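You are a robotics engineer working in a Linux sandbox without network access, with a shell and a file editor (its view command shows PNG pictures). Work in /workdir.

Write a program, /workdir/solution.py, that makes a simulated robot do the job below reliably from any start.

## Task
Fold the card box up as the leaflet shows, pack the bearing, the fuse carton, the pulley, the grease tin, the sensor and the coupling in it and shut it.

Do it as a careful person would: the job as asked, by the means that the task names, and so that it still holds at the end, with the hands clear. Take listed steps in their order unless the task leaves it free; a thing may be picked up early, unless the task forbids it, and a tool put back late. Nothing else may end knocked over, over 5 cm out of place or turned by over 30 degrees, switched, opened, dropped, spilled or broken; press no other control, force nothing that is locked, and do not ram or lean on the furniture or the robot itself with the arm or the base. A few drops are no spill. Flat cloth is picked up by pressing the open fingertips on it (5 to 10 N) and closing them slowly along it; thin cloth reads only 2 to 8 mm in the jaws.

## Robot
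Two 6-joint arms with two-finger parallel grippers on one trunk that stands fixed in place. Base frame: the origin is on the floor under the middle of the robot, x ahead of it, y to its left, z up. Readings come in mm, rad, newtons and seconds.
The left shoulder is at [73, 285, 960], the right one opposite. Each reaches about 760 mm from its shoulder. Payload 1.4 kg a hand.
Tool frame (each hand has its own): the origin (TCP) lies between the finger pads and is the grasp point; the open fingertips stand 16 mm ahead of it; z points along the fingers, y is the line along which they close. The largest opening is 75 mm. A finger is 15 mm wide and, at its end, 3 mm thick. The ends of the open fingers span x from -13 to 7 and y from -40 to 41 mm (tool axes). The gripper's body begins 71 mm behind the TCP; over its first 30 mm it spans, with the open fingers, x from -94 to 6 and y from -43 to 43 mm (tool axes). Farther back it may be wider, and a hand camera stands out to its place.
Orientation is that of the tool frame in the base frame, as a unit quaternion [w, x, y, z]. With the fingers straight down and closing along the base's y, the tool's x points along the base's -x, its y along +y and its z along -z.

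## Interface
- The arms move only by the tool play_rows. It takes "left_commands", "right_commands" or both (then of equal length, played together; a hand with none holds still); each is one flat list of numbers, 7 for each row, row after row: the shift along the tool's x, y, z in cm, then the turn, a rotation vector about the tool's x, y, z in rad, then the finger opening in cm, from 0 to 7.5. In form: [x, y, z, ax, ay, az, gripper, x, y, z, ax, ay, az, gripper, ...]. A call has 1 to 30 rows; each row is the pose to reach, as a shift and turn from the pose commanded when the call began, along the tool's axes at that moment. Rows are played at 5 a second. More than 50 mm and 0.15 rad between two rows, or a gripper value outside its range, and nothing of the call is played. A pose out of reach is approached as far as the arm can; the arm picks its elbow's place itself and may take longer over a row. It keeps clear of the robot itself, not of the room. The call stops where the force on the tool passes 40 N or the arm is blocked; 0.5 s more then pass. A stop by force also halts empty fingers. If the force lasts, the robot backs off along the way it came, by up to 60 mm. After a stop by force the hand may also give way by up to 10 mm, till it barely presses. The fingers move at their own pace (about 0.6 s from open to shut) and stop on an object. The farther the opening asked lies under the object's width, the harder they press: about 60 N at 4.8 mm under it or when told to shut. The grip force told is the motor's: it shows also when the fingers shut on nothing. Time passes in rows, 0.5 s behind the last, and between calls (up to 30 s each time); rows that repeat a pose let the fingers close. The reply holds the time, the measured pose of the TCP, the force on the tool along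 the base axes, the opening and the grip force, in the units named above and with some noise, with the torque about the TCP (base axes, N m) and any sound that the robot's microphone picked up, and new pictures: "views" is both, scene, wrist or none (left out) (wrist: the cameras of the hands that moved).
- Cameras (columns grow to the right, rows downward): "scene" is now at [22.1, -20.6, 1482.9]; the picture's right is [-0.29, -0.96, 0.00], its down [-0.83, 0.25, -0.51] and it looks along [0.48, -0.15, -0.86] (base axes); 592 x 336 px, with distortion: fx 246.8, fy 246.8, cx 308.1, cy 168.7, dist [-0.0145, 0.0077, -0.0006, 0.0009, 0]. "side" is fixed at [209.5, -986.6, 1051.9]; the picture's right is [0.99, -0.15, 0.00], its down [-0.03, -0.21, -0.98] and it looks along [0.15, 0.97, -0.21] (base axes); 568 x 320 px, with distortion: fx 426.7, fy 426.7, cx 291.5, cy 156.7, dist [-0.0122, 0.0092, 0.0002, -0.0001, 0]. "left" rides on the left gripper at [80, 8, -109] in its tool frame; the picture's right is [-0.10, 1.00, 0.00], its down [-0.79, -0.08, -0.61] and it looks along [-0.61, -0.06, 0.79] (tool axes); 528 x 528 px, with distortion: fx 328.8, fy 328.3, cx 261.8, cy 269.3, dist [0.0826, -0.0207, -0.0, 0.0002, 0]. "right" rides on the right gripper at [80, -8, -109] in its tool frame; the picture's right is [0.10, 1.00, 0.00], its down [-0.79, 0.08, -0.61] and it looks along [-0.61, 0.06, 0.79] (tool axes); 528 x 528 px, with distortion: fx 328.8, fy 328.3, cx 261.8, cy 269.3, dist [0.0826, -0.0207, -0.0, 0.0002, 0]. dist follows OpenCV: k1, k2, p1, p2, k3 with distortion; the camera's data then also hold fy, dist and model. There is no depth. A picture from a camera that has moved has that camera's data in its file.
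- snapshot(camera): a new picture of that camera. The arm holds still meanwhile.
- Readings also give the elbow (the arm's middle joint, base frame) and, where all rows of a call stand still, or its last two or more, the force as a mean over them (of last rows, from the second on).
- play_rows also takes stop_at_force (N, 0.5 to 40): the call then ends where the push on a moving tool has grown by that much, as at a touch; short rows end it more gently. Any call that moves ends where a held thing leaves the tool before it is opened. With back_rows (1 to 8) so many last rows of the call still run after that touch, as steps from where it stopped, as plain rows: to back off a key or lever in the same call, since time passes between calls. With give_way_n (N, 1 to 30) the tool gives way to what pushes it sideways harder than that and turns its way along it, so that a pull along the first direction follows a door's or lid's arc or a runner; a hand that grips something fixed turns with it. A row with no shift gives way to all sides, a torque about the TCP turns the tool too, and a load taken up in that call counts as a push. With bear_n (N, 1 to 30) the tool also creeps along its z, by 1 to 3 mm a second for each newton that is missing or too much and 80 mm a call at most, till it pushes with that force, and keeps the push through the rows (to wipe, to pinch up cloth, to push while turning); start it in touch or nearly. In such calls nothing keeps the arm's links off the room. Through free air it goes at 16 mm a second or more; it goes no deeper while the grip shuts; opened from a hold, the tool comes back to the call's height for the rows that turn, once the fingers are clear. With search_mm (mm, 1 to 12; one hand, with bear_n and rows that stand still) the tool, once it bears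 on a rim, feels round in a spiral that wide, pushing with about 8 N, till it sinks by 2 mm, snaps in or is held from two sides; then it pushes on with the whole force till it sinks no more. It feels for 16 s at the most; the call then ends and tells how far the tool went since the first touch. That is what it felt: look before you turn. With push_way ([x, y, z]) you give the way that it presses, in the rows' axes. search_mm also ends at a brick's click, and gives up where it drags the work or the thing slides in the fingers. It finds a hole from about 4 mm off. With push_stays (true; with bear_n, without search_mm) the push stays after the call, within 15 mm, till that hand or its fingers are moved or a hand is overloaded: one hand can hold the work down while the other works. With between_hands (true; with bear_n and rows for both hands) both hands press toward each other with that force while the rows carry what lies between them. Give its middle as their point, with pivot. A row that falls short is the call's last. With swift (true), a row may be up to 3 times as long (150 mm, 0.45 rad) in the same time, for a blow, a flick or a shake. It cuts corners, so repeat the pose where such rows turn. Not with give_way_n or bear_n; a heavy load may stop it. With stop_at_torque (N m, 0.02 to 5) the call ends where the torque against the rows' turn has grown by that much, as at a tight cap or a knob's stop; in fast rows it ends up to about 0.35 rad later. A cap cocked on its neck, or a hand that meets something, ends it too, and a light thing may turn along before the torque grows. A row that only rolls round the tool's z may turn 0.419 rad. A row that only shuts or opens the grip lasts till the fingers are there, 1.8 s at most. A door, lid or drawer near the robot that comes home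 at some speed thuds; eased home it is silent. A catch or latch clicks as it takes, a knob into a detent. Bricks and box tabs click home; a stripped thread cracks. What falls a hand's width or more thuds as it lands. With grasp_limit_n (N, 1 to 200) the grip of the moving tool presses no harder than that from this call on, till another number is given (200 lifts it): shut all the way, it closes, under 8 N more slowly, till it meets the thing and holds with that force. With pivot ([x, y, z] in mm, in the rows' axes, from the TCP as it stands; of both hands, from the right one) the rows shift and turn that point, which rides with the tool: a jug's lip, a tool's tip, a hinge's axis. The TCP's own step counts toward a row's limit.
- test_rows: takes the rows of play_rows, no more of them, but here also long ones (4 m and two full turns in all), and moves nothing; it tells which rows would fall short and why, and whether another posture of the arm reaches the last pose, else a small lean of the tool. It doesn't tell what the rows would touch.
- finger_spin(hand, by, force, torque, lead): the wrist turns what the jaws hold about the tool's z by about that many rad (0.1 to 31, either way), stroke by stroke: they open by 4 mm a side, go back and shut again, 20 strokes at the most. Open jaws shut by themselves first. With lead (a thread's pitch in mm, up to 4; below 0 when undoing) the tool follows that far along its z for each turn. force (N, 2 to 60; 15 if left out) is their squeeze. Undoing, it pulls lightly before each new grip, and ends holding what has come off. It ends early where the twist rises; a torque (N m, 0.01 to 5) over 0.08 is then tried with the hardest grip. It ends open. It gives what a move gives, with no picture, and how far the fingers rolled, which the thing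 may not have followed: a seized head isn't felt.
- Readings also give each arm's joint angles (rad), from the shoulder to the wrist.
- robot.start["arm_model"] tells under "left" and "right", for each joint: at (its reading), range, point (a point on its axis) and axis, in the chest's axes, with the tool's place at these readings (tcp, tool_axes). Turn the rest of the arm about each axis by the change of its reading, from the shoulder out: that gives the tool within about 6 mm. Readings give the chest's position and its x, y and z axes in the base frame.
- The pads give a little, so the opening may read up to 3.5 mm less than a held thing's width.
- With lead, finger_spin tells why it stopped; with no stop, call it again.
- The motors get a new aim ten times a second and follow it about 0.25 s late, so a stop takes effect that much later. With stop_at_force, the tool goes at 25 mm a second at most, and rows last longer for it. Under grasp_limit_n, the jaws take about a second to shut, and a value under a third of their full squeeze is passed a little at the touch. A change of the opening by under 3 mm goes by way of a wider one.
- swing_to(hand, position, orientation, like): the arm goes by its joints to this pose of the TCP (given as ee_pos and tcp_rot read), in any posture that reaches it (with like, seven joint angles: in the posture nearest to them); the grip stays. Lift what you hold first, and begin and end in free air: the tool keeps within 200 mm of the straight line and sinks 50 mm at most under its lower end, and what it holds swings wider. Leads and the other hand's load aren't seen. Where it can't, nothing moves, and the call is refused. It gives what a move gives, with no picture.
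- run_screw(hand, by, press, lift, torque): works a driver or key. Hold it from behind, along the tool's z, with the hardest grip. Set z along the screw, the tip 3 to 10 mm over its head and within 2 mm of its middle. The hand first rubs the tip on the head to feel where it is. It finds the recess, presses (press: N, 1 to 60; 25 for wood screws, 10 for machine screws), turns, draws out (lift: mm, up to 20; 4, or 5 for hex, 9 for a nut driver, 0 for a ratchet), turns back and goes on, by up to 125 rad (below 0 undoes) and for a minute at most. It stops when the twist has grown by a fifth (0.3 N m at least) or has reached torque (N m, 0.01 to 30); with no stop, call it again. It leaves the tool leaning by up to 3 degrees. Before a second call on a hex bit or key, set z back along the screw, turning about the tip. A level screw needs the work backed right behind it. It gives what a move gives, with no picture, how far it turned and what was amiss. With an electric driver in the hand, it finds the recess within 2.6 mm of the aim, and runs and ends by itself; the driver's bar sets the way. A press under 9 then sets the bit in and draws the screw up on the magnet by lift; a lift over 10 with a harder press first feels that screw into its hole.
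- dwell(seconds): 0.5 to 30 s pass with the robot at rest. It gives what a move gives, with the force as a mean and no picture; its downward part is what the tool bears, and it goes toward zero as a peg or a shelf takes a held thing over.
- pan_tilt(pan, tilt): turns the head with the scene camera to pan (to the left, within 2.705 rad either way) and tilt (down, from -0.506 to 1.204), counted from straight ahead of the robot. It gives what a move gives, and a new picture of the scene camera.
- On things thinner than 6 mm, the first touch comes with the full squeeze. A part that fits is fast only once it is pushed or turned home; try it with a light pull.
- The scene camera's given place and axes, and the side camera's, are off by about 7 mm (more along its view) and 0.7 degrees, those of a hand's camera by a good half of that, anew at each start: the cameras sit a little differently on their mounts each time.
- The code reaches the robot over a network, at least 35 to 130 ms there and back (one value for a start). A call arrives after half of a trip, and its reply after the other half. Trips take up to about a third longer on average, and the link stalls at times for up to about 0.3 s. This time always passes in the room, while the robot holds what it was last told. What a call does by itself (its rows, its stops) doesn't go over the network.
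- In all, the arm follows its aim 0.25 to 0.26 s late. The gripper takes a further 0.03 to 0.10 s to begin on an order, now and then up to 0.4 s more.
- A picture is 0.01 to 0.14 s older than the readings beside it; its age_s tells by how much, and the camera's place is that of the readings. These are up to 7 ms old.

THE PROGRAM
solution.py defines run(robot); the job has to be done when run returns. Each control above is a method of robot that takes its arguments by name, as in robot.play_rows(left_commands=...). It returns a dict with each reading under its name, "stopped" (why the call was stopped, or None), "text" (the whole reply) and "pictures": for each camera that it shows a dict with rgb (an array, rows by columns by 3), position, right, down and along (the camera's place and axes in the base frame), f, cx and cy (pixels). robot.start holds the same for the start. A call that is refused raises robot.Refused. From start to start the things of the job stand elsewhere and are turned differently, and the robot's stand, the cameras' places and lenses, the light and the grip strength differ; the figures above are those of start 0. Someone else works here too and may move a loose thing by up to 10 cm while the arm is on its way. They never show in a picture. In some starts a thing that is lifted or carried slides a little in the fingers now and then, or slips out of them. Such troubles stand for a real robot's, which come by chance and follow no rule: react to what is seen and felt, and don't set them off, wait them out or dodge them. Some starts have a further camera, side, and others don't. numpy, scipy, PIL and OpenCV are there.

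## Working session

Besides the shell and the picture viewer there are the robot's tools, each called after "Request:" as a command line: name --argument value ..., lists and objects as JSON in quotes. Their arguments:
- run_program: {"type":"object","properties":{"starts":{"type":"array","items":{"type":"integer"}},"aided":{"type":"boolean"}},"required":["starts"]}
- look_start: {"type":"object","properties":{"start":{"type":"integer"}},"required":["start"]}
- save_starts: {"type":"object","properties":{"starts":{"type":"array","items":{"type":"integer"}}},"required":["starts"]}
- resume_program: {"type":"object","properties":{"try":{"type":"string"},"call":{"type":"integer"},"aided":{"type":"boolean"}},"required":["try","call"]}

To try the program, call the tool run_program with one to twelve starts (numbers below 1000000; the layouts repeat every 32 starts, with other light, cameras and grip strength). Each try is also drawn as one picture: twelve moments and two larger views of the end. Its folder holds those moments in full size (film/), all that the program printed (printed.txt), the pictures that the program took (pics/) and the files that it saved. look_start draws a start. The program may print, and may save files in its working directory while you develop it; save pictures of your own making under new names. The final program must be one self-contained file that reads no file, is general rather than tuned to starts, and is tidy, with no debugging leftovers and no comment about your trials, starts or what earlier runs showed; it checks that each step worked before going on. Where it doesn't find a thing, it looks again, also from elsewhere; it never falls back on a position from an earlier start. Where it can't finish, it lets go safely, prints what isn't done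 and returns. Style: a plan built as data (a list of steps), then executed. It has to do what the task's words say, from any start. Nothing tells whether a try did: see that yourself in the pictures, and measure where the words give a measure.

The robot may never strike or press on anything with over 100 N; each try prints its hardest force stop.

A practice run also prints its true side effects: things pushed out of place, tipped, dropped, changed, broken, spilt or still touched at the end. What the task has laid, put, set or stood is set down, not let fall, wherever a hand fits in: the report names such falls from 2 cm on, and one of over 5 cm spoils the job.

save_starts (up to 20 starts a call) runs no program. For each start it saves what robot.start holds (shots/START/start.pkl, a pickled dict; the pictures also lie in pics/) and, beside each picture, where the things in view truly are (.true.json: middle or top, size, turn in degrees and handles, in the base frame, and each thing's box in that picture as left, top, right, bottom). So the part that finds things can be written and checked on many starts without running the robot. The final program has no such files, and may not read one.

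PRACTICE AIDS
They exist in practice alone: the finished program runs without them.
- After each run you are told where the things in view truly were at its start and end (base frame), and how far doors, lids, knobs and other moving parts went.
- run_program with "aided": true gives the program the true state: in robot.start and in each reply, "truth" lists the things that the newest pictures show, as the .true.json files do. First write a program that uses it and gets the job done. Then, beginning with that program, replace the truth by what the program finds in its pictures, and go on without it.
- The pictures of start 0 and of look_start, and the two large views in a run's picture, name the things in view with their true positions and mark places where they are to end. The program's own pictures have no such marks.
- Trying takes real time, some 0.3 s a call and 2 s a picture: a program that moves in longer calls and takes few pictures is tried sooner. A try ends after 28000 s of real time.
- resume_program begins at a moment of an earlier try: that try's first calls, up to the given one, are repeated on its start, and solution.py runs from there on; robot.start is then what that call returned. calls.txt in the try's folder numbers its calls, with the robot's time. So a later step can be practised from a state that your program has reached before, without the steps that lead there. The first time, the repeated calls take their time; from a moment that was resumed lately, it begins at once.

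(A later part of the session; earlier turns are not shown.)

```bash
cd /workdir; cat src/g_fold.py; cat dev/x_dev.py; cat dev/stations.py
```

```text
# ---------------------------------------------------------------------------------------------
# Folding. Every fold is one hand's stroke while the other hand holds the base down. A stroke is
# laid out for many tool orientations side by side, and the best one that the arms can make is taken.
# ---------------------------------------------------------------------------------------------
FLEX = .55          # mm that the fingertips give for each newton, unseen by the motors
MOMENT = 1.2        # N mm that it takes to fold a crease, for each mm of its length
CREASE_LENGTH = {'side': 146, 'ear': 43, 'front': 186, 'top': 179, 'inner': 179, 'back': 184, 'lid': 176, 'wing': 132, 'tuck': 165}
NO_FORCE = np.zeros(3)
FINGER_ENDS = fingers(0)[fingers(0)[:, 2] > 12] - [*TIP, 0]


def moment(fold):
    return MOMENT * CREASE_LENGTH[fold.split('_')[0]]


def rest(peak):
    """The angle to which a crease springs back once it has been folded this far."""
    return max(0, .55 * (peak - 11))


def leaning(toward, lean, camera):
    """Tool axes with the wrist leaning that many degrees toward a level direction."""
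    return aim(-(unit(toward) * col(sin(lean)) + EZ * col(cos(lean))), camera)


def finger_balls(p, R, grip):
    return placed(fingers(grip) - [*TIP, 0], p, R)


def extent(R, direction):
    """How far the shut fingertips reach from their middle in a direction."""
    return (apply(inv(R), direction) @ FINGER_ENDS[:, :3].T + FINGER_ENDS[:, 3]).max(-1)


def overlap(balls, panel, angles):
    """How far spheres that lie over a panel reach past its outer face."""
    R, t = panel_poses(angles)[panel]
    local, radius, (low, high) = (balls[..., :3] - t) @ R, balls[..., 3:], BOUNDS[NAMES.index(panel)]
    over = ((local[..., :2] > low[:2] - radius / 2) & (local[..., :2] < high[:2] + radius / 2)).all(-1)
    return np.where(over, local[..., 2] + radius[..., 0], -50).max(-1)


class Edge:
    """Waypoints for an open gripper that straddles a panel's free edge, with its outer pad on that edge."""

    def __init__(self, fold, angles, radius, places, stiffness):
        self.fold, self.crease, self.radius = fold, Crease(fold, angles), radius
        self.place, self.flip, self.tilt = grid(places, (1, -1), (0, -10, 10, -20, 20, -30, 30, -38, 38))
        self.cost = np.square(self.tilt / stiffness) + abs(self.place - places[0]) / 100

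    def axes(self, lean):
        return leaning(self.crease.out, lean, col(self.flip) * self.crease.along) @ ry(self.tilt)

    def pad(self, tip, lean, opening, force, folds, pace=9.):
        """The waypoint that puts the outer pad's tip at a point."""
        return Way(tip + opening / 2 * self.crease.way(180 - lean), self.axes(lean), opening, force, folds, pace)

    def way(self, angle, beyond, height, force, pace=8.):
        tip = self.crease.at(angle, self.radius, self.place) + beyond * self.crease.out
        tip[:, 2] = np.maximum(tip[:, 2] + height - CARD / 2, 0) + 5 * abs(sin(self.tilt))
        return self.pad(tip, 8, 48., force, {self.fold: angle}, pace)

    def lift(self, start, end, squeeze, sink):
        """The stroke from one angle to another; the pad's tip goes more and more beneath the edge."""
        return [self.way(angle, 0, -max(sink, np.clip(angle / 3 - 8, 0, 13)), np.interp(angle, (0, 9, 40, 80), (.3, 2, 2, 0)) * EZ
                         - np.interp(angle, (29, 60), (squeeze, 1.25 * moment(self.fold) / self.radius)) * self.crease.out, 8 + angle / 8)
                for angle in start + (end - start) * np.linspace(0, 1, 4 + int(min(end, 50) / 6)) ** 1.5]


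class Folder:
    def __init__(self, cell):
        self.cell, self.world = cell, cell.world
        self.holder, self.holding = None, None      # the hand that holds the base, and its waypoint
        self.hand, self.choice = None, None         # the hand that works, and which candidate it follows

    def holds(self, hand, weight, ways):
        """The ways in which a hand can press the base down during a stroke, best first."""
        cell, arm = self.cell, self.cell.arms[hand]
        Rb, tb = self.world.box()
        outward = (tb - arm.kin.foot) @ Rb
        x, y, tilt, lean, roll = grid((-54, -36, -18, 0, 18, 36, 54), (-44, -22, 0, 22, 44), (-10, 0, 12, 24, 34),
                                      (-26, -14, 0, 14, 26), (-90, -45, 0, 45, 90))
        R = about(EZ, np.arctan2(outward[1], outward[0])) @ ry(-tilt) @ rx(lean) @ rz(roll) @ DOWN
        p, cost = vec(x, y, CARD + extent(R, -EZ)), np.hypot(x, y) / 250 + abs(tilt - 6) / 50 + abs(lean) / 50 + abs(roll) / 400
        if hand == self.holder:
            p[0], R[0], cost[0] = self.holding.p, self.holding.R, -.3
        hold = Way(p, R, 0., -weight * EZ)
        q, push, strain = cell.solve(hand, [hold, self.braced(hold, max(ways, key=lambda way: np.hypot(*way.force[:2])))])
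        good = np.flatnonzero(np.isfinite(strain) & self.steady(hold, ways))
        good = good[np.argsort(cost[good])]
        balls = arm.body(q[0, good], 0)
        keep = cell.room(balls) > 8
        for way in ways[::-4]:
            keep[keep] = cell.card_room(balls[keep], way.folds, ['base']) > 9
        good = good[keep]
        return cost[good], pick(hold, good), balls[keep], q[0, good] + push[1, good]

    @staticmethod
    def steady(hold, ways):
        """Whether the base stays flat on the table under the held and the working force."""
        centres = [(-hold.force[2] * hold.p[..., :2] - way.force[2] * way.p[:2] + way.force[:2] * way.p[2])
                   / (-hold.force[2] - way.force[2]) for way in ways]
        return (np.abs(centres) < (82, 68)).all((0, -1))

    @staticmethod
    def braced(hold, way):
        """The hold, leaning against the working hand's push."""
        return hold._replace(force=hold.force - .65 * way.force * [1, 1, 0])

    def workable(self, hand, cost, ways, touching):
        """The best few candidates of a stroke that this hand can make."""
        q, push, strain = self.cell.solve(hand, ways)
        cost = cost + strain + .3 * (hand == self.holder)
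        order, found = np.argsort(cost)[:np.isfinite(cost).sum()], []
        while len(order) and len(found) < 30:
            some, order = order[:60], order[60:]
            found += list(some[self.cell.clear(hand, ways, q[:, some], touching)])
        return [(cost[i], hand, i, q[:, i], push[:, i]) for i in found]

    def choose(self, cost, ways, touching, weight, what):
        """The best hand and candidate for a stroke, with a hold for the other hand (none for a weight of 0)."""
        arms, holds, best = self.cell.arms, {}, (np.inf,)
        options = sorted((option for hand in HANDS for option in self.workable(hand, cost, ways, touching)), key=lambda o: o[0])
        if options and not weight:
            return *options[0][1:3], None
        for price, hand, i, q, push in options:
            other, these = OTHER[hand], [pick(way, i) for way in ways]
            if price - .3 > best[0]:
                break
            if other not in holds:
                holds[other] = self.holds(other, weight, these)
            prices, hold, balls, told = holds[other]
            swept = thinned(np.array([arms[hand].body(a, way.grip) for a, way in zip(q, these)]))
            commanded = thinned(np.array([body(arms[hand].kin, a, way.grip) for a, way in zip(q + push, these)]))
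            left = np.flatnonzero(self.steady(hold, these))
            while len(left) and price + prices[left[0]] < best[0]:
                some, left = left[:50], left[50:]
                some = some[gap(balls[some, -40:], swept) > 12]
                room = gap(balls[some], swept)
                some, room = some[room > 12], room[room > 12]
                total = price + prices[some] + np.maximum(30 - room, 0) / 30
                total[gap(body(arms[other].kin, told[some], 0), commanded) < 9] = np.inf
                if len(some) and total.min() < best[0]:
                    best = total.min(), hand, i, pick(hold, some[total.argmin()])
        return best[1:]

    def hold(self, hand, way):
        """Press the base down with one hand's shut fingers."""
        cell = self.cell
        if hand == self.holder and np.allclose(way.p, self.holding.p) and np.allclose(way.R, self.holding.R):
            if way.force[2] != self.holding.force[2]:
                cell.move({hand: [way]})
        else:
            self.let_go()
            above = way._replace(p=way.p + 25 * EZ, force=NO_FORCE)
            if gap(cell.arms[OTHER[hand]].body(), cell.arms[hand].body(cell.joints(hand, way), 0)) < 50:
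                cell.park(OTHER[hand])
            cell.reach(hand, above)
            cell.move({hand: [above._replace(p=way.p + 5 * EZ, pace=10), above._replace(p=way.p, pace=3), way._replace(force=-2 * EZ), way]})
        self.holder, self.holding = hand, way

    def let_go(self):
        if self.holder:
            hand, way, self.holder = self.holder, self.holding._replace(force=NO_FORCE), None
            self.cell.move({hand: [way, way._replace(p=way.p + 4 * EZ, force=EZ), way._replace(p=way.p + 30 * EZ, pace=13)]})

    def begin(self, cost, ways, touching, weight, what=None):
        """Choose among the candidates, take the hold, and bring the working hand to the first waypoint."""
        chosen = self.choose(cost, ways, touching, weight, what)
        if not chosen:
            if what:
                raise Trouble(f'no way to {what} from here')
            return False
        self.hand, self.choice, hold = chosen
        if hold:
            self.hold(OTHER[self.hand], hold)
        else:
            self.let_go()
            self.cell.park(OTHER[self.hand])
        self.shift = np.zeros(3)
        self.cell.reach(self.hand, pick(ways[0], self.choice))
        return True

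    def work(self, *ways):
        plan = {self.hand: [pick(way._replace(p=way.p + self.shift), self.choice) for way in ways]}
        if self.holder:
            plan[self.holder] = [self.braced(self.holding, way) for way in plan[self.hand]]
        self.cell.move(plan)

    def error(self, way):
        """How far the working fingertips are from a waypoint."""
        return self.cell.at(self.hand)[0] - pick(way, self.choice).p - self.shift

    def pry(self, fold, radius, places, squeeze, end, touching):
        """Lift a panel that lies flat: a finger's pad presses on its free edge and takes it up by friction.

        A small lift comes first, which leaves a gap under the edge for a surer hold."""
        edge = Edge(fold, self.world.angles(), radius, places, 16)
        out, small = edge.crease.out, np.degrees(13 / radius)
        above = edge.way(0, 10, 30, NO_FORCE, 15)
        down = [edge.way(0, 8, 7, NO_FORCE, 12), edge.way(0, 8, 0, NO_FORCE, 2.3), edge.way(0, 8, 0, -2 * EZ), edge.way(0, 8, 0, -5 * EZ)]
        engage = [edge.way(0, 0, 0, -weight * EZ - push * out, 4) for weight, push in ((5, 2), (5, squeeze), (5, squeeze), (2, squeeze))]
        leave = [edge.way(end * .75, 0, -2, -3 * out, 15), edge.way(rest(end), 2, 0, NO_FORCE, 15), edge.way(rest(end), 9, 6, NO_FORCE, 15),
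                 edge.way(rest(end), 9, 30, NO_FORCE, 15)]
        self.begin(edge.cost, [above, *down, *engage, *edge.lift(0, end, squeeze, 0), *leave], touching, 20, f'lift the {fold}')
        primed = False
        for attempt in range(8):
            self.work(*down)
            self.feel_table(down[-1])
            lift = edge.lift(0, end if primed else small, squeeze, 0)
            self.work(*engage, *lift)
            self.note('pry', lift[-1])
            if self.error(lift[-1]) @ out < -22:
                self.work(*(edge.way(end, beyond, 12, NO_FORCE, 20) for beyond in (-25, 25)), above)
                primed = False
            elif primed:
                return self.work(*leave)
            else:
                self.cell.call('dwell', seconds=3 + attempt)
                self.work(edge.way(small * .6, 0, 0, -3 * out), edge.way(0, 0, 2, NO_FORCE), down[0])
                primed = True
        raise Trouble(f'the edge of the {fold} keeps slipping')

    def feel_table(self, way):
        """Lower the stroke till the fingertips bear on the table, and take the height found for its level."""
        for _ in range(4):
            self.note('table', way)
            error = self.error(way)[2]
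            if error > -2.2:
                break
            self.shift[2] += error - 1
            self.work(way, way)
        self.shift[2] += error + 1

    def reached(self, fold, force):
        """The angle to which the working fingers, as they stand and bend, have pushed a panel."""
        (p, R), angles = self.cell.at(self.hand), self.world.angles()
        angle = (Crease(fold, angles).angle(p) + 90) % 360 - 90
        for _ in range(8):
            angle += overlap(finger_balls(p - FLEX * force, R, self.cell.arms[self.hand].grip), fold, {**angles, fold: angle})
        return angle

    def push(self, fold, end, radius, places, touching, rounds=3, wait=0):
        """Push a panel round its crease from behind with the shut fingertips."""
        angles = self.world.angles()
        crease, start = Crease(fold, angles), angles[fold]
        level = abs(crease.axis[2]) < .5
        behind = unit((crease.out if level else -crease.way(.5 * (start + end) + 90)) * [1, 1, 0])
        first = max(start - 14, 6) if level else start - 14
        leans, swings = ((25, 35, 45), (-55, -30, 0, 30, 55)) if level else ((4, 14, 28), range(-135, 181, 45))
        place, lean, swing, roll = grid(places, leans, swings, range(0, 360, 45))
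        R = leaning(rz(swing) @ behind, lean, rz(roll) @ behind)

        def way(angle, share, pace=9.):
            ahead = crease.way(angle + 90)
            p = crease.at(angle, radius, place) - ahead * col(CARD / 2 + extent(R, ahead))
            if not level or angle > 70:
                p -= ahead * col(np.maximum(0, overlap(finger_balls(p, R, 0), fold, {**angles, fold: angle})))
            p[:, 2] = np.maximum(p[:, 2], 4 + extent(R, -EZ))
            return Way(p, R, 0., ahead * share * moment(fold) / radius, {fold: max(angle, start)}, pace)

        arc = [way(a, np.clip((a - start + 5) / 20, 0, 1), 12) for a in np.linspace(first, end - 7, 2 + int((end - first) / 16))]
        entry = arc[0]._replace(p=arc[0].p + (crease.out * 28 if level else -crease.way(first + 90) * 6), force=NO_FORCE, pace=15)
        settled = max(rest(end), start)
        leave = [way(a, share, 20)._replace(folds={fold: max(a, settled)})
                 for a, share in zip(np.linspace(end, settled - 14, 5)[1:], (.6, .3, 0, 0))]
        leave.append(leave[-1]._replace(p=leave[-1].p + 40 * EZ + 10 * behind))
        shank = (crease.at(end, radius, place) - way(end, 1).p) @ crease.way(end + 90) - extent(R, crease.way(end + 90))
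        cost = abs(place - places[0]) / 100 + .3 * (roll % 180 != 90) + shank / 8 \
            + (abs(lean - 35) / 40 + abs(swing) / 80 if level else abs(lean - 8) / 40)
        self.begin(cost, [entry._replace(p=entry.p + 40 * EZ), entry, *arc, way(end, 1), *leave], touching,
< truncated lines 274-339 >
...nt, total, force):
            tip = on_flap(front, total, 26) - 3 * crease.way(front + total + 90) - 54 * crease.way(156)
            return edge.pad(tip, 24, 54., vec(0, *force), folds(front, total))

        def rolling(front, total, height, force):
            back = crease.at(front, height, edge.place) - CARD / 2 * crease.way(front + 90)
            _, y, z = (on_flap(front, total, 33) - back)[0]
            return edge.pad(back, np.degrees(np.arctan2(z, y)), np.hypot(y, z), vec(0, *force), folds(front, total), 6.)

        rise = [pushing(start - 8, bent, (0, 0)), pushing(start, bent, (0, 0)), pushing(62, bent + 5, (1, -.5)),
                pushing(76, bent + 12, (2, -1.5)), pushing(86, max(bent + 15, 66), (2, -4))]
        above = rise[0]._replace(p=rise[0].p + 50 * EZ, pace=15)
        def squeezing(lean, gap, grip, height=17, down=0.):
            p = crease.at(90, height, edge.place) + (gap - CARD) / 2 * EY
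            return Way(p, edge.axes(lean), grip, vec(0, 2, -down), folds(90, 180), 6.)

        over = [rolling(*row) for row in ((88, 85, 35, (2, -6)), (89, 105, 29, (2, -8)), (89, 125, 24, (2, -7)), (90, 145, 20, (2, -4)))]
        rock = [squeezing(-8, 24, 24.), squeezing(-22, 14, 24.), squeezing(0, 10, 24.), squeezing(0, 10, 24., 65)._replace(force=NO_FORCE, pace=15)]
        self.begin(edge.cost, [above, *rise, *over, *rock], ['front', 'top', 'inner', 'ear_fr', 'ear_fl'], 18, 'roll the front wall')
        self.work(*rise, *over, rock[0])
        self.cell.heard = ''
        for lean in (-8, -14, -20, -26, 0, -14, -22, -28):
            self.work(squeezing(lean, 14, 3., down=4))
            self.note(f"rock {lean}", rock[0])
            if 'click' in self.cell.heard:
                break
        self.work(*(way._replace(force=NO_FORCE) for way in (squeezing(lean, 14, 24.), *rock[2:])))

    def raise_back(self, end=102):
        """Take the tuck's edge up by friction and lead it round till the back wall stands against the ears."""
        edge = Edge('back', self.world.angles(), 235.5, (0, -20, 20), 25)
        out = edge.crease.out

        def way(angle, sink, push):
            tip = edge.crease.at(angle, 235.5, edge.place)
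            tip[:, 2] += 5 * abs(sin(edge.tilt)) - CARD / 2 - sink
            return edge.pad(tip + sink * cos(angle) / max(sin(angle), .5) * -out, 8, 48., push, {'back': min(angle, 90), 'lid': max(angle - 90, 0)}, 10 + angle / 3)

        above = edge.way(0, 10, 30, NO_FORCE, 15)
        down = [edge.way(0, 8, 7, NO_FORCE, 12), edge.way(0, 8, 0, NO_FORCE, 2.3), edge.way(0, 8, 0, -2 * EZ), edge.way(0, 8, 0, -5 * EZ)]
        engage = [edge.way(0, 0, 0, -weight * EZ - push * out, 4) for weight, push in ((5, 2), (4, 6), (2, 6))]
        lift = [way(angle, 0, up * EZ - 6 * out) for angle, up in ((0, .3), (3, .6), (8, 1), (16, 1.2), (26, 1))]
        rise = [way(angle, sink, 1.3 * edge.crease.way(angle + 90) - push * out)
                for angle, sink, push in ((36, 4, 3), (48, 12, 1), (60, 20, 0), (75, 24, 0), (90, 24, 0), (end, 24, .5))]
        back = [way(angle, 24, NO_FORCE) for angle in (85, 68, 52)]
        leave = back[-1]._replace(p=back[-1].p + 70 * EZ + 10 * out)
        self.begin(edge.cost, [above, *down, *engage, *lift, *rise, *back, leave], ['back', 'lid', 'tuck'], 18, 'raise the back wall')
        self.work(*down)
        self.feel_table(down[-1])
        self.work(*engage, *lift)
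        self.note('lifted', lift[-1])
        self.work(*rise)
        self.cell.wait(8)
        self.note('risen', rise[-1])
        self.work(*back, leave)

    def twist(self, fold, end, radius, place, posed, flips=(1, -1), tilts=(0, -12, 12, -24, 24), nod=0, lags=((24, 18), (42, 18), (12, 36), (50, 36)), touching=(), weight=12):
        """Fold an upright panel: the fingers fork its top edge and the wrist turns it round its crease.

        The wrist cannot roll all the way with the panel; for the rest the fork is opened wider."""
        angles = self.world.angles()
        start, settled = angles[fold], .59 * end
        flip, tilt, lean = grid(flips, tilts, (0, -7, 7) if not nod else (0,))

        def way(angle, play=1.5, lift=0., pose=posed, push=0., pace=12.):
            crease, facing = Crease(fold, {**angles, **pose}), np.clip(angle, first, end - lag)
            up = crease.along * np.sign(crease.along[2])
            R = aim(-up, col(flip) * crease.way(facing)) @ rx(lean) @ ry(tilt + (nod and (nod - tilt) * np.clip((angle - 50) / 80, 0, 1)))
            return Way(crease.at(angle, radius, place) + lift * up, R, CARD + play + 26 * abs(sin(facing - angle)),
                       push * crease.way(angle + 90), {**pose, fold: angle}, pace)

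        for first, lag in lags:
            entry = [way(start, 26, 50, {}, pace=15), way(start, 26, 0, {})]
            arc = [way(a, push=0 if nod else moment(fold) / radius) for a in (first / 2, *np.linspace(first, end - max(lag, 18), 6), end)]
            back = [way(a) for a in np.linspace(end - 18, settled, 3)]
            leave = [way(settled, 16), way(settled, 16, 50, pace=15)]
            if self.begin(np.square(tilt / 30) + abs(lean) / 14, [*entry, *arc, *leave], [fold, *touching], weight):
                break
        else:
            raise Trouble(f'no way to fold the {fold} from here')
        self.work(*entry, *arc[:2])
        self.note('twisting', arc[1])
        self.work(*arc[2:5])
        self.note('twisting', arc[4])
        self.work(*arc[5:])
        self.cell.wait(8)
        self.note('twisted', arc[-1])
        self.work(*back, *leave)

    def drag(self, poses):
        """Slide the box over the table through poses (x, y, turn), with the open fingertips pressed on its base."""
        Rb, tb = self.world.box()
        x, y, tilt, roll = grid((0, -25, 25), (0, -25, 25), (0, -15, 15, -30, 30), range(0, 360, 20))
        R = rz(roll) @ DOWN @ ry(tilt)
        press = Way(vec(x, y, CARD + extent(R, -EZ)), R, 66., -13 * EZ, pace=3)
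        slide, last = [], np.zeros(3)
        for *place, yaw in poses:
            Q, t = Rb.T @ rz(yaw), (vec(*place, tb[2]) - tb) @ Rb
            slide.append(Way(press.p @ Q.T + t, Q @ R, 66., press.force + 4.8 * (t - last) / (np.linalg.norm(t - last) + 1), None, 14))
            last = t
        above = press._replace(p=press.p + 60 * EZ, force=NO_FORCE, pace=15)
        free = slide[-1]._replace(force=NO_FORCE)
        self.begin(np.hypot(x, y) / 100 + abs(tilt) / 60, [above, press, *slide], ['base'], 0, 'slide the box')
        self.work(above._replace(p=press.p + 6 * EZ), press._replace(force=NO_FORCE), press._replace(force=-2 * EZ), press, *slide, free._replace(force=press.force))
        self.note('slid', free)
        self.work(free, free._replace(p=free.p + 4 * EZ, force=EZ), free._replace(p=free.p + 60 * EZ))
        self.world.x[[30, 31, 35]] = *poses[-1][:2], np.radians(poses[-1][2])

    def note(self, *what):
        pass


import pickle, os, sys, time
from PIL import Image
np.set_printoptions(precision=1, suppress=True, linewidth=200)
TRUTH = {'side_r': 'right side', 'side_l': 'left side', 'ear_fr': 'right front ear', 'ear_fl': 'left front ear', 'ear_br': 'right back ear', 'ear_bl': 'left back ear', 'front': 'front wall', 'top': 'wall top', 'inner': 'inner wall', 'back': 'back wall', 'lid': 'lid', 'wing_r': 'right lid wing', 'wing_l': 'left lid wing', 'tuck': 'tuck flap'}
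SHORT = {'card box ' + v: k for k, v in TRUTH.items()}


class Dev(Cell):
    calls = 0; truth = []; bias = None; mute = ('ear_br', 'ear_bl')

    def call(self, name, **kw):
        r = super().call(name, **kw); self.calls += 1
        extra = [l for l in r['text'].split('\n') if not l.startswith(('time_s', 'left_', 'right_', 'chest', 'head pan', 'taken', 'stops so')) and 'joints allow' not in l]
        if extra: print('   !!', self.calls, extra)
        self.truth = r.get('truth', [])
        if 'time_s' in r: self.time = r['time_s']
        return r

    def stopped(self, arms):
        print('   stop:', [(a.hand, a.force, felt(self, a.hand), a.width) for a in arms])

    def true_box(self):
        b = [t for t in self.truth if t['name'] == 'card box']
        return b and vec(*b[0]['centre'][:2], np.radians(b[0]['yaw'])).tolist()

    def oracle(self):
        for t in self.truth:
            if t['name'] in SHORT: self.world.x[ANGLE.start + FOLDS.index(SHORT[t['name']])] = np.radians(t['now'])
        b = self.true_box()
        if b:
            if self.bias is None: self.bias = self.world.x[[30, 31, 35]] - b
            self.world.x[[30, 31, 35]] = self.bias + b

    def told(self):
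        out = {SHORT.get(t['name'], t['name']): round(t['now']) for t in self.truth if 'now' in t and abs(t['now']) > 1.5 and SHORT.get(t['name']) not in self.mute}; out = dict(sorted(out.items()))
        b = [t for t in self.truth if t['name'] == 'card box']
        return str(out).replace("'", '') + (f" box {[int(v) for v in b[0]['centre']]} {b[0]['yaw']:.0f} {b[0]['tilt']}" if b else '')

    def mark(self, name='', folder=None):
        print('MARK', self.calls, name, 't', self.time, self.told())
        keep = dict(calls=self.calls, x=self.world.x.copy(), P=self.world.P.copy(), kin={h: self.world.kin[h].__dict__ for h in HANDS}, bias=self.bias, obstacles=self.obstacles,
                    arms={h: {k: v for k, v in a.__dict__.items() if k not in ('world', 'kin')} for h, a in self.arms.items()},
                    hold=folder and (folder.holder, folder.holding and tuple(folder.holding)))
        pickle.dump(keep, open(f'state_{self.calls}.pkl', 'wb'))

    @classmethod
    def resume(cls, robot, path):
        d = pickle.load(open(path, 'rb')); c = cls.__new__(cls); c.robot = robot; c.reply = robot.start; c.heard = ''
        kin = {}
        for h in HANDS: kin[h] = Kinematics.__new__(Kinematics); kin[h].__dict__.update(d['kin'][h])
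        c.world = World(kin); c.world.x, c.world.P = d['x'], d['P']; c.calls = d['calls']; c.arms = {}; c.bias = d.get('bias')
        c.obstacles = d.get('obstacles', np.array([[0, 0, -1e4, 1.]])); c.truth = robot.start.get('truth', []); c.time = 0
        for h in HANDS:
            a = c.arms[h] = Arm.__new__(Arm); a.__dict__.update(d['arms'][h]); a.world = c.world; a.kin = kin[h]
        f = DevFolder(c)
        if d.get('hold') and d['hold'][0]: f.holder, f.holding = d['hold'][0], Way(*d['hold'][1])
        return c, f

    def look(self, camera):
        r = self.call('snapshot', camera=camera); d = r['pictures'][camera]
        a = self.arms.get(camera)
        pic = Picture(camera, d, a.q.copy() if a else None, a.slack if a else None)
        Image.fromarray(d['rgb']).save(f'p{self.calls:03d}_{camera}.png')
        pickle.dump(dict(camera=camera, data=d, joints=pic.joints, slack=pic.slack, truth=r.get('truth'), x=self.world.x.copy(), P=self.world.P.copy(), q={h: a.q.copy() for h, a in self.arms.items()}, width={h: a.width for h, a in self.arms.items()}, kin={h: self.world.kin[h].__dict__ for h in HANDS}), open(f'p{self.calls:03d}_{camera}.pkl', 'wb'))
        return pic


def felt(c, hand):
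    a = c.arms[hand]; J = a.kin.levers(a.q)
    return c.world.box()[0].T @ np.linalg.lstsq(J / STIFFNESS[:, None] / FRICTION[:, None], (a.told - a.q - a.lead) / FRICTION, rcond=None)[0]


class DevFolder(Folder):
    def note(self, what, way):
        c = self.cell; print(f' {c.calls} {what} {self.hand} at', c.at(self.hand)[0], 'err', self.error(way), 'felt', felt(c, self.hand), f'w {c.arms[self.hand].width:.1f}', c.told())

    def choose(self, cost, ways, touching, weight, what):
        t = time.time()
        chosen = super().choose(cost, ways, touching, weight, what)
        if not chosen: self.why(ways, touching, weight); return chosen
        hand, i, h = chosen
        w = pick(ways[2], i); n = lambda v: np.round(v).astype(int)
        print(f'> {what}: {hand} cost {cost[i]:.2f} p', n(w.p), 'z', n(w.R[:, 2] * 100), 'x', n(w.R[:, 0] * 100), *(('hold', n(h.p), n(h.R[:, 2] * 100), n(h.R[:, 0] * 100)) if h else ()), f'{time.time() - t:.1f}s')
        return hand, i, h

    def why(self, ways, touching, weight):
        from collections import Counter
        c = self.cell; Rb, tb = c.world.box()
        for hand in HANDS:
            n = Counter(); arm = c.arms[hand]; q, push, strain = c.solve(hand, ways); alive = np.ones(len(strain), bool)
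            def kill(mask, name):
                k = int((alive & mask).sum()); alive[mask] = False
                if k: n[name] += k
            for i, way in enumerate(ways): kill(arm.joints(*c.to_base(way.p + 0 * q[i, :, :3], way.R))[1] < .06, f'ik{i}')
            kill(np.abs(push).max((0, 2)) > .32, 'bend'); kill(~np.isfinite(strain), 'bentik')
            for i, way in enumerate(ways):
                b = arm.body(q[i], way.grip); kill(c.room(b) < 8, f'room{i}'); b = placed(b[:, :-4], -tb @ Rb, Rb.T)
                if way.folds is None: continue
                for bounds, (name, (R, t)) in zip(BOUNDS, panel_poses({**c.world.angles(), **way.folds}).items()):
                    g = block_gaps((b[..., :3] - t) @ R, *bounds) - b[..., 3]
                    if name not in touching: kill(g[:, :2 * len(FINGER)].min(1) < 3, f'{i}:{name}:finger')
                    kill(g[:, 2 * len(FINGER):].min(1) < 3, f'{i}:{name}:body')
            print(hand, dict(n), 'ok', alive.sum(), 'holds', alive.any() and weight and len(self.holds(OTHER[hand], weight, [pick(w, alive.argmax()) for w in ways])[0]))
"""Which box poses suit which strokes."""
import sys, pickle, runpy, time, numpy as np
G = runpy.run_path('/workdir/solution.py'); globals().update({k: v for k, v in G.items() if not k.startswith('__')})
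st = pickle.load(open('/workdir/shots/30/start.pkl', 'rb'))
class R: start = st
class Found(Exception): pass
class Probe(Folder):
    quick = True
    def begin(self, cost, ways, touching, weight, what=None):
        if self.quick:
            o = sorted((o for h in HANDS for o in self.workable(h, cost, ways, touching)), key=lambda o: o[0])
            if o: raise Found(f'{o[0][1][0].upper()}{o[0][0]:.1f}/{len(o)}')
        else:
            ch = self.choose(cost, ways, touching, weight, what)
            if ch: raise Found(f'{ch[0][0].upper()}{cost[ch[1]]:.1f}')
        if what: raise Trouble
def probe(pose, angles, op, quick=True):
    c = Cell(R); c.world.x[[30, 31, 35]] = pose[0], pose[1], np.radians(pose[2])
    for k, v in angles.items(): c.world.x[ANGLE.start + FOLDS.index(k)] = np.radians(v)
    f = Probe(c); f.quick = quick
    try: op(f)
    except Found as e: return str(e)
    except Trouble: return '-'
def table(name, angles, op, xs, ys, yaws, quick=True):
    print(name, 'columns: yaw', yaws)
    for x in xs:
        for y in ys: print(f'  {x} {y}:', ' '.join(f'{probe((x, y, a), angles, op, quick):>8}' for a in yaws), flush=True)
BODY = dict(side_r=90, side_l=90, ear_fr=90, ear_fl=90, ear_br=83, ear_bl=83, front=90, top=83, inner=96)
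UP = dict(BODY, back=53, lid=6)
```

```bash
cd /workdir; sed -n 268,345p src/g_fold.py
```

```text
                 for a, share in zip(np.linspace(end, settled - 14, 5)[1:], (.6, .3, 0, 0))]
        leave.append(leave[-1]._replace(p=leave[-1].p + 40 * EZ + 10 * behind))
        shank = (crease.at(end, radius, place) - way(end, 1).p) @ crease.way(end + 90) - extent(R, crease.way(end + 90))
        cost = abs(place - places[0]) / 100 + .3 * (roll % 180 != 90) + shank / 8 \
            + (abs(lean - 35) / 40 + abs(swing) / 80 if level else abs(lean - 8) / 40)
        self.begin(cost, [entry._replace(p=entry.p + 40 * EZ), entry, *arc, way(end, 1), *leave], touching,
                   20 if level else 12, f'fold the {fold}')
        self.work(entry, *arc)
        aimed = end - 7
        for _ in range(rounds):
            short = end - self.reached(fold, arc[-1].force)
            self.note(f'short {short:.1f}', way(aimed, 1))
            if short < 1.5:
                break
            aimed += min(short, 12)
            self.work(way(aimed, 1))
        self.cell.wait(wait)
        self.note(f'reached {self.reached(fold, arc[-1].force):.1f}', way(aimed, 1))
        self.work(*leave)

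    def settle(self, way, axes=(1, 1, 1)):
        """Go to a waypoint, and make good what the arm falls short of it."""
        self.work(way)
        self.work(way._replace(p=way.p - np.clip(self.error(way), -8, 8) * axes))

    def curl(self, away=36, low=5, wait=10):
        """Raise the front wall by its flap, pinch the flap, and carry it back down so that the wall top is creased."""
        angles = self.world.angles()
        edge = Edge('front', angles, 101.2, (0, -15, 15), 45)
        crease, start = edge.crease, angles['front'] + angles['top'] / 2

        def pinch(angle, lean, grip, push, up=3., pace=9.):
            p = crease.at(angle, 49.2, edge.place) + col(up + 5 * abs(sin(edge.tilt))) * crease.way(90 - lean)
            return Way(p, edge.axes(lean), grip, push * crease.way(angle + 90), {'front': angle, 'top': 90 - lean - angle}, pace)

        entry = [edge.way(start, 9, height, NO_FORCE, 12) for height in (25, -10)]
        rise = edge.lift(start, 76, 5, 10)
        around, grasp = pinch(80, 8, 14., 2), pinch(82, 6, 0., 2)
        carry = [pinch(*row) for row in ((86, -12, 0., 2), (70, -20, 0., -2), (45, -away * .7, 0., -5), (22, -away * .9, 0., -7), (low, -away, 0., -8))]
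        back = [pinch(25, -away * .9, 0., -3), pinch(38, -away * .7, 0., 0)]
        leave = [pinch(36, -20, 26., 0), pinch(36, -20, 26., 0, 70, 15)]
        self.begin(edge.cost, [*entry, *rise, around, *carry, *back, *leave], ['front', 'top', 'inner', 'ear_fl', 'ear_fr'], 20, 'raise the front wall')
        self.work(*entry)
        self.work(*rise)
        self.settle(around, EZ)
        self.note('around', around)
        self.shift[2] = self.cell.here(self.hand).p[2] - pick(around, self.choice).p[2]
        self.work(grasp, grasp)
        self.note('grasp', grasp)
        self.shift[2] = 0
        for w in carry:
            self.work(w)
            self.note('curl', w)
        self.cell.call('dwell', seconds=wait)
        for ways in back, leave:
            self.work(*ways)
            self.note('curl', ways[-1])

    def roll(self):
        """Push the flap over the ears and down with one finger, while the other finger backs the front wall."""
        angles = self.world.angles()
        edge = Edge('front', angles, 0, (0, -12, 12), 45)
        crease, start, bent = edge.crease, angles['front'], angles['top'] + angles['inner']

        def on_flap(front, total, radius):
            hinge = crease.at(front, 49.2, edge.place) + 6.8 * crease.way(front + min(total, 88))
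            return hinge + radius * crease.way(front + total) - CARD / 2 * crease.way(front + total + 90)

        def folds(front, total):
            return {'front': max(front, start), 'top': min(total, 88), 'inner': max(total - 88, 0)}

        def pushing(front, total, force):
            tip = on_flap(front, total, 26) - 3 * crease.way(front + total + 90) - 54 * crease.way(156)
            return edge.pad(tip, 24, 54., vec(0, *force), folds(front, total))

        def rolling(front, total, height, force):
            back = crease.at(front, height, edge.place) - CARD / 2 * crease.way(front + 90)
            _, y, z = (on_flap(front, total, 33) - back)[0]
```

```bash
cd /workdir; cat dev/c_see0.py; cat dev/fake.py; sed -n 120,221p dev/e_exp.py
```

```text
def _samples():
    rows = []
    def add(panel, a, b, kind, step=5.0):
        a, b = vec(*a), vec(*b); L = np.linalg.norm(b - a); n = max(1, int(L / step))
        for t in (np.arange(n) + .5) / n:
            rows.append((NAMES.index(panel), kind, *(a + (b - a) * t), *((b - a) / L)))
    for name, (parent, point, axis, outline) in PANELS.items():
        hinges = [(vec(*PANELS[n][1]), PANELS[n][2][:2], n) for n in FOLDS if n == name or PANELS[n][0] == name]
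        for a, b in zip(outline, outline[1:] + outline[:1]):
            on = [n for c, ax, n in hinges if all(abs((p[0] - c[0]) * ax[1] - (p[1] - c[1]) * ax[0]) < .1 for p in (a, b))]
            if not on:
                if name == 'inner' and a[1] == b[1]:
                    for sg in (1, -1):
                        add(name, *[(sg * x, y) for x, y in TABS][::sg], 0)
                    add(name, (-30, a[1]), (30, a[1]), 0)
                else:
                    add(name, a, b, 0)
            elif name in on and name not in ('top', 'inner', 'front'):
                add(name, a, b, 1, 7.0)
    for slot in (SLOT, mirrored(SLOT)):
        add('base', slot[0], slot[1], 0); add('base', slot[2], slot[3], 0)
    return np.array(rows)


SAMPLES = _samples()
TIP_SEEN = np.array([[6.5, -39.3, 16.0], [6.5, 39.3, 16.0]])


class Picture:
    def __init__(self, camera, data, joints=None, slack=None):
        self.camera, self.data, self.joints, self.slack = camera, data, joints, slack
        self.rgb = data['rgb'].astype(np.float32)
        self.R = Rotation.from_matrix(np.array([data['right'], data['down'], data['along']]).T).as_matrix()
        self.t = np.array(data['position'], float)
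        self.K = np.array([[data['f'], 0, data['cx']], [0, data.get('fy', data['f']), data['cy']], [0, 0, 1]])
        self.dist = np.array(data.get('dist', np.zeros(5)), float)
        self.warm = gaussian_filter(self.rgb[..., 0] - self.rgb[..., 2], 0.7)
        self.grey = gaussian_filter(self.rgb.mean(2), 0.7)

    def pixels(self, Y):
        z = np.maximum(Y[..., 2], 1e-3)
        x, y = Y[..., 0] / z, Y[..., 1] / z
        r2 = np.minimum(x * x + y * y, 3.0)
        k1, k2, p1, p2, k3 = self.dist
        d = 1 + r2 * (k1 + r2 * (k2 + r2 * k3))
        return np.stack([self.K[0, 0] * (x * d + 2 * p1 * x * y + p2 * (r2 + 2 * x * x)) + self.K[0, 2],
                         self.K[1, 1] * (y * d + p1 * (r2 + 2 * y * y) + 2 * p2 * x * y) + self.K[1, 2]], -1)

    def rays(self, uv):
        xy = cv2.undistortPoints(np.array(uv, float).reshape(1, -1, 2), self.K, self.dist).reshape(-1, 2)
        return np.c_[xy, np.ones(len(xy))]


def sample(image, uv, order=1, outside=0.0):
    return map_coordinates(image, [uv[..., 1], uv[..., 0]], order=order, cval=outside)


OFFSET = {'left': slice(0, 6), 'right': slice(12, 18)}
MOUNT = {'left': slice(6, 12), 'right': slice(18, 24), 'scene': slice(24, 30)}
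BOX = slice(30, 36)
ANGLE = slice(36, 50)
SHAKE = slice(50, 56)
PLAY = vec(.005, .001, .001, .002, .002, .001)


class World:
    def __init__(self, kin):
        self.kin = kin
        self.x = np.zeros(56); self.x[32] = TABLE
        arm = [.025] * 3 + [.04] * 3 + [4.] * 3 + [.007] * 3
        self.P = np.diag(np.array(arm * 2 + [7.] * 3 + [.012] * 3 + [20, 20, 1, 1e-3, 1e-3, .1] + [1e-3] * 14 + [1] * 6) ** 2)

    def box(self, x=None):
        b = (self.x if x is None else x)[BOX]
        return turn(vec(b[3], b[4], 0)) @ turn(EZ * b[5]), b[:3]

    def angles(self, x=None):
        return dict(zip(FOLDS, np.degrees((self.x if x is None else x)[ANGLE])))

    def camera(self, pic, x=None):
        x = self.x if x is None else x
        m, s = x[MOUNT[pic.camera]], x[SHAKE]
        R, t = pic.R @ turn(m[3:]), pic.t + pic.R @ m[:3]
        if pic.camera in HANDS:
            k = self.kin[pic.camera]
            (p0, R0), (p1, R1) = k.forward(pic.joints), k.forward(pic.joints + x[OFFSET[pic.camera]] - PLAY * pic.slack)
            R, t = R1 @ R0.T @ R, p1 + R1 @ R0.T @ (t - p0)
        return turn(s[3:]) @ R, t + s[:3]

    def twists(self, pic, x):
        R, t = self.camera(pic, x)
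        out = np.zeros((6, len(x)))
        for part in (MOUNT[pic.camera], OFFSET.get(pic.camera), SHAKE):
            for i in range(part.start, part.stop) if part else ():
                y = x.copy(); y[i] += 1e-5
                R2, t2 = self.camera(pic, y); D = R2 @ R.T
                out[:, i] = np.r_[t2 - t, D[2, 1], D[0, 2], D[1, 0]] / 1e-5
        return R, t, out

    def solve(self, x, J, r, sigma, soft):
        info = np.linalg.inv(self.P); d = np.zeros(len(x))
        for k in range(7):
            e = (r - J @ d) / sigma
            w = 1 / sigma ** 2 / (1 + (e / max(1.2, soft / (1 + k))) ** 2)
            H = info + J.T @ (J * w[:, None])
            d = np.linalg.solve(H, J.T @ (w * r) + info @ (self.x - x))
        return x + d, np.linalg.inv(H), r - J @ d

    def fit_tips(self, pic, uv, half):
        p, B = self.kin[pic.camera].forward(pic.joints)
        pts = (TIP_SEEN + [[0, 37.5 - half, 0], [0, half - 37.5, 0]]) @ B.T + p
        def model(x):
            m = x[MOUNT[pic.camera]]
            return pic.pixels((pts - pic.t - pic.R @ m[:3]) @ (pic.R @ turn(m[3:]))).ravel()
        x = self.x.copy()
        for _ in range(3):
            J = np.array([(model(x + e * 1e-5) - model(x)) / 1e-5 for e in np.eye(len(x))]).T
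            x, P, e = self.solve(x, J, uv.ravel() - model(x), np.full(4, .8), 100)
        self.x, self.P = x, P

    def fit_flat(self, pic, ranges=(8, 4, 3), mask=None):
        self.x[SHAKE] = 0; self.P[SHAKE, :] = 0; self.P[:, SHAKE] = 0
        self.P[SHAKE, SHAKE] = np.diag(np.array([.7] * 3 + [.003] * 3 if pic.camera in HANDS else [.1] * 3 + [1e-4] * 3) ** 2)
        x = self.x.copy(); S = SAMPLES
        keep = ~((S[:, 1] == 0) & (np.abs(S[:, 2]) > 90) & (np.abs(S[:, 2]) < 97) & (np.abs(S[:, 3]) < 128)); S = S[keep]
        if pic.camera == 'scene': S = S[(S[:, 1] == 0) & (S[:, 0] > 0)]
        dark = cv2.dilate(((pic.grey < .55 * np.percentile(pic.grey, 75)) & (pic.warm < .25 * pic.grey)).astype(np.uint8), np.ones((3, 3)))
        dark = cv2.dilate(cv2.morphologyEx(dark, cv2.MORPH_OPEN, np.ones((7, 7))), np.ones((3, 3))).astype(float)
        for rg in ranges:
            Rc, tc, T = self.twists(pic, x); Rb, tb = self.box(x)
            X = np.c_[S[:, 2:4], np.full(len(S), CARD)] @ Rb.T + tb
            along = np.c_[S[:, 4:6], np.zeros(len(S))] @ Rb.T; out = np.cross(along, Rb[:, 2])
            see = lambda X: pic.pixels((X - tc) @ Rc)
            uv = see(X); d = see(X + along) - uv; d /= np.linalg.norm(d, axis=1)[:, None] + 1e-9; n = np.c_[d[:, 1], -d[:, 0]]
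            n *= np.sign(((see(X + out) - uv) * n).sum(1))[:, None]
            s = np.arange(-rg - 6, rg + 6.01, .5); line = uv[:, None] + n[:, None] * s[None, :, None]
            bad = sample(dark, line, 0, 1) > 0
            w = sample(pic.warm, line); g = (np.roll(w, 2, 1) - np.roll(w, -2, 1)) / 10
            v = gaussian_filter1d(sample(pic.grey, line), 2, 1); g2 = ((np.roll(v, 10, 1) + np.roll(v, -10, 1)) / 2 - v) / 2
            g = np.where(S[:, 1:2] == 0, g, g2 * (rg <= 8))
            g[bad | np.roll(bad, 4, 1) | np.roll(bad, -4, 1)] = 0; g[:, :12] = 0; g[:, -12:] = 0
            k = np.clip(g.argmax(1), 1, len(s) - 2); i = np.arange(len(k))
            ok = (g[i, k] > 1) & (k > 12) & (k < len(s) - 13) & ~bad[:, len(s) // 2] & ((X - tc) @ Rc[:, 2] > 30)
            off = s[k] + .5 * np.clip(.5 * (g[i, k - 1] - g[i, k + 1]) / (g[i, k - 1] - 2 * g[i, k] + g[i, k + 1] - 1e-6), -1, 1)
            G = np.stack([((see(X + e * .1) - uv) * n).sum(1) * 10 for e in np.eye(3)], 1)
            J = -np.c_[G, np.cross(X - tc, G)] @ T
            J[:, BOX] = np.c_[G, np.cross(X - tb, G)]
            x, P, e = self.solve(x, J[ok], off[ok], np.where(S[ok, 1] == 0, 1., 1.6) * max(1, rg / 6), rg)
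        self.x, self.P = x, P
        return ok.sum(), np.median(np.abs(e))

    def ortho(self, pic, xs, ys, z=TABLE + CARD):
        R, t = self.camera(pic); gx, gy = np.meshgrid(xs, ys, indexing='ij')
        return pic.pixels((np.stack([gx, gy, gx * 0 + z], -1) - t) @ R)

    def find_blank(self, pic):
        xs, ys = np.arange(-100, 1000, 5.), np.arange(-600, 900, 5.)
        uv = self.ortho(pic, xs, ys)
        hue = np.log((pic.rgb[..., 0] + 8) / (pic.rgb[..., 2] + 8)); hue -= np.median(hue)
        seen = sample(np.clip((hue - .12) / .2, 0, 1) * (pic.grey > .3 * np.median(pic.grey)), uv).astype(np.float32)
        best = (-1e9,)
        for yaw in np.arange(-180, 180, 3.):
            T = np.zeros((150, 150), np.uint8)
            for *_, outline in PANELS.values():
                cv2.fillPoly(T, [np.round(((np.array(outline) @ rz(yaw)[:2, :2].T)[:, ::-1] / 5 + 75) * 16).astype(np.int32)], 1, shift=4)
            T = 2. * T - cv2.dilate(T, np.ones((11, 11)))
            _, score, _, at = cv2.minMaxLoc(cv2.matchTemplate(seen, T.astype(np.float32), cv2.TM_CCORR))
            best = max(best, (score / (T > 0).sum(), xs[at[1] + 75], ys[at[0] + 75], np.radians(yaw)))
        self.x[[30, 31, 35]] = best[1:]
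        return best[0]


def find_tips(world, pics):
    pic = pics[0]; v = np.max([p.rgb.max(2) / np.percentile(p.rgb.max(2), 80) for p in pics], 0)
    p, B = world.kin[pic.camera].forward(pic.joints); out = []
    for u0, v0 in np.round(pic.pixels((TIP_SEEN @ B.T + p - pic.t) @ pic.R)).astype(int):
        w = gaussian_filter(v[v0 - 45:v0 + 70, u0 - 60:u0 + 60], .6)
        level = (np.percentile(w[-10:], 15) + np.median(w[:30])) / 2
        n, lab = cv2.connectedComponents((w < level).astype(np.uint8))
        ys, xs = np.nonzero(lab == np.bincount(lab[-1][lab[-1] > 0]).argmax())
        top = ys.min(); u = xs[ys <= top + 2].mean()
        column = w[max(top - 4, 0):top + 5, int(round(u))]
        y = max(top - 4, 0) - .5 + np.clip((column - column[-1]) / (column[0] - column[-1] + 1e-6), 0, 1).sum()
        out.append((u0 - 60 + u, v0 - 45 + y))
    return np.array(out)
"""Dry run of solution.py on a robot that follows its commands."""
import sys, os, re, pickle, runpy, numpy as np, time
os.makedirs('/tmp/dry', exist_ok=True); os.chdir('/tmp/dry')
G = runpy.run_path('/workdir/solution.py'); globals().update({k: v for k, v in G.items() if not k.startswith('__')})
st = pickle.load(open(f'/workdir/shots/{sys.argv[1]}/start.pkl', 'rb'))
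class Fake:
    start = st; t = 0
    def reply(self):
        c = Fake.cell; r = dict(time_s=round(self.t, 1), text='time_s', stopped=None, pictures=st['pictures'], truth=[])
        for h, a in c.arms.items():
            q = np.zeros(7); q[a.kin.JOINTS] = a.goal
            r.update({h + '_joint angles': q, h + '_ee_pos': a.kin.forward(a.goal)[0], h + '_grip_width': a.grip, h + '_wrist_force': np.zeros(3), h + '_grasp_force': 0})
        return r
    def play_rows(self, **kw):
        rows = [np.reshape(v, (-1, 7)) for k, v in kw.items() if k.endswith('commands')]; self.t += .2 * len(rows[0]) + .65; return self.reply()
    def __getattr__(self, n): return lambda **kw: self.reply()
D = G['Dev']; call = D.call
def spy(self, n, **kw): Fake.cell = self; return call(self, n, **kw)
D.call = spy
F = G['Folder']
if hasattr(F, 'push'):
    pry, push = F.pry, F.push
    def setang(self, fold, a): self.world.x[ANGLE.start + FOLDS.index(fold)] = np.radians(a)
    def pry2(self, fold, r, pl, sq, end, *a, **k): o = pry(self, fold, r, pl, sq, end, *a, **k); setang(self, fold, rest(end)); return o
    def push2(self, fold, end, *a, **k): push(self, fold, end, *a, **k); setang(self, fold, rest(end))
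    F.push = push2; F.pry = pry2
    roll = F.roll
    def roll2(self): roll(self); [setang(self, n, 90) for n in 'front top inner side_l side_r ear_fl ear_fr'.split()]
    F.roll = roll2
    twist = F.twist
    def twist2(self, fold, end, *a, **k): twist(self, fold, end, *a, **k); setang(self, fold, .59 * end)
    F.twist = twist2
    rb = F.raise_back
    def rb2(self, *a, **k): rb(self, *a, **k); setang(self, 'back', 53); setang(self, 'lid', 6)
    F.raise_back = rb2
    curl = F.curl
    def curl2(self, *a, **k): curl(self, *a, **k); setang(self, 'front', 46); setang(self, 'top', 46)
    F.curl = curl2
t = time.time(); G['run'](Fake()); print('cpu', time.time() - t)
                self.swing(h, p, R, box=False); pics.append(self.look(h))
            uv = find_tips(w, pics); w.fit_tips(pics[0], uv, a.width / 2)
            for i, pic in enumerate(pics):
                print(h, w.fit_flat(pic, (45, 30, 15, 8, 4, 3) if i < 2 else (20, 8, 4, 3)), w.x[SHAKE] * [1, 1, 1, 57, 57, 57])
            print(h, 'tips', uv.ravel(), 'off', w.x[OFFSET[h]] * 1000, 'mount', w.x[MOUNT[h]] * [1, 1, 1, 57, 57, 57], 'box', w.x[BOX], np.degrees(w.x[35]))
            self.park([h])
        self.mark('calibrated')


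def lean_tool(out, lean, x):
    """Tool whose wrist leans toward out by lean degrees; camera side toward x."""
    return aim(-(unit(out) * np.sin(np.radians(lean)) + EZ * np.cos(np.radians(lean))), x)


STIFF = vec(80, 80, 80, 10, 10, 10) * 1000.0


def load(c, hand, F):
    """Feed-forward for a force (box frame) that the fingertips are to exert."""
    a = c.arms[hand]; p, R = a.kin.forward(a.goal)
    a.push = a.kin.jacobian(a.goal, p + R @ TIP)[:3].T @ (c.world.box()[0] @ np.array(F, float)) / STIFF


def felt(c, hand):
    a = c.arms[hand]; p, R = a.kin.forward(a.q); J = a.kin.jacobian(a.q, p + R @ TIP)[:3]
    return c.world.box()[0].T @ np.linalg.lstsq(J.T / STIFF[:, None] / FRICTION[:, None], (a.told - a.q - a.lead) / FRICTION, rcond=None)[0]


def hold(c, hand, p, R, grip, F=10):
    c.swing(hand, p + 40 * EZ, R, grip=grip); c.go(hand, (p + 6 * EZ, R), step=15); c.go(hand, (p, R), step=3)
    for f in (F / 3, 2 * F / 3, F):
        load(c, hand, (0, 0, -f)); c.go(hand, (p, R))
    c.say(hand, 'hold'); print('  felt', felt(c, hand))


def press(c, hand, F, n=1, move=None):
    """Ramp the feed-forward force to F over n rows."""
    a = c.arms[hand]; old = a.push.copy(); load(c, hand, F); new = a.push.copy()
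    goals = move or [a.goal - PLAY * a.lead / FRICTION]
    n = max(n, len(goals), int(np.ceil(np.abs(new - old).max() / .06))); goals = goals + [goals[-1]] * (n - len(goals)); cmd = []
    for i, g in enumerate(goals):
        a.push = old + (new - old) * (i + 1) / n; cmd += a.commands([g])
    c.call('play_rows', **{hand + '_commands': a.rows(cmd, [a.grip] * n)})


def both(c, h, p, R, F, step=3):
    press(c, h, F, 1, c.path(h, [(p, R)], step))


def now(c, name):
    return ([t['now'] for t in c.truth if SHORT.get(t['name'], t['name']) == name] + [None])[0]


def stroke(c, h, way, **kw):
    """way: list of (p, R, F[, grip]); one row each at least, forces ramped."""
    a = c.arms[h]; cmd = []; grips = []; Rb = c.world.box()[0]
    for p, R, F, *g in way:
        goals = c.path(h, [(p, R)], kw.get('step', 8)); old = a.push.copy()
        P, Q = a.kin.forward(goals[-1]); new = a.kin.jacobian(goals[-1], P + Q @ TIP)[:3].T @ (Rb @ np.array(F, float)) / STIFF
        n = max(len(goals), int(np.ceil(np.abs(new - old).max() / .05))); goals += [goals[-1]] * (n - len(goals))
        g0 = a.grip
        for i, q in enumerate(goals):
            a.push = old + (new - old) * (i + 1) / n; cmd += a.commands([q])
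            if g: a.grip = g0 + (g[0] - g0) * (i + 1) / n
            grips.append(a.grip)
    kw.pop('step', None)
    for i in range(0, len(cmd), 30):
        c.call('play_rows', **{h + '_commands': a.rows(cmd[i:i + 30], grips[i:i + 30])}, **kw)


def send(c, h, cmd, grips, **kw):
    a = c.arms[h]; out = []; gs = []; q0 = a.told
    for q, g in zip(cmd, grips):
        (p0, R0), (p1, R1) = a.kin.forward(q0), a.kin.forward(q)
        n = int(max(1, np.ceil(np.linalg.norm(p1 - p0) / 42), np.ceil(np.linalg.norm(rotvec(R0.T @ R1)) / .13)))
        out += [q0 + (q - q0) * (i + 1) / n for i in range(n)]; gs += [g] * n; q0 = q
    for i in range(0, len(out), 30):
        c.call('play_rows', **{h + '_commands': a.rows(out[i:i + 30], gs[i:i + 30])}, **kw)


def stroke(c, h, way, step=8, **kw):
    """way: list of (p, R, F[, grip]); one row each at least, forces ramped."""
    a = c.arms[h]; cmd = []; grips = []; Rb = c.world.box()[0]
    for p, R, F, *g in way:
        goals = c.path(h, [(p, R)], step); old = a.push.copy()
        P, Q = a.kin.forward(goals[-1]); new = a.kin.jacobian(goals[-1], P + Q @ TIP)[:3].T @ (Rb @ (np.array(F, float) + np.zeros(3))) / STIFF
        n = max(len(goals), int(np.ceil(np.abs(new - old).max() / .07))); goals += [goals[-1]] * (n - len(goals))
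        if g: a.grip = g[0]
        for i, q in enumerate(goals):
            a.push = old + (new - old) * (i + 1) / n; cmd += a.commands([q]); grips.append(a.grip)
    send(c, h, cmd, grips, **kw)


def hold(c, hand, p, R, grip, F=10):
    c.swing(hand, p + 40 * EZ, R, grip=grip)
    stroke(c, hand, [(p + 8 * EZ, R, 0), (p + 4 * EZ, R, 0), (p, R, 0), (p, R, -EZ * 2), (p, R, -EZ * F)])
    c.say(hand, 'hold'); print('  felt', felt(c, hand))


def unhold(c, hand, up=60):
    a = c.arms[hand]; Rb, tb = c.world.box(); p, R = a.aimed; p, R = Rb.T @ (p - tb), Rb.T @ R
    stroke(c, hand, [(p, R, 0), (p + 3 * EZ, R, EZ), (p + 10 * EZ, R, EZ), (p + up * EZ, R, 0)], step=20)
```

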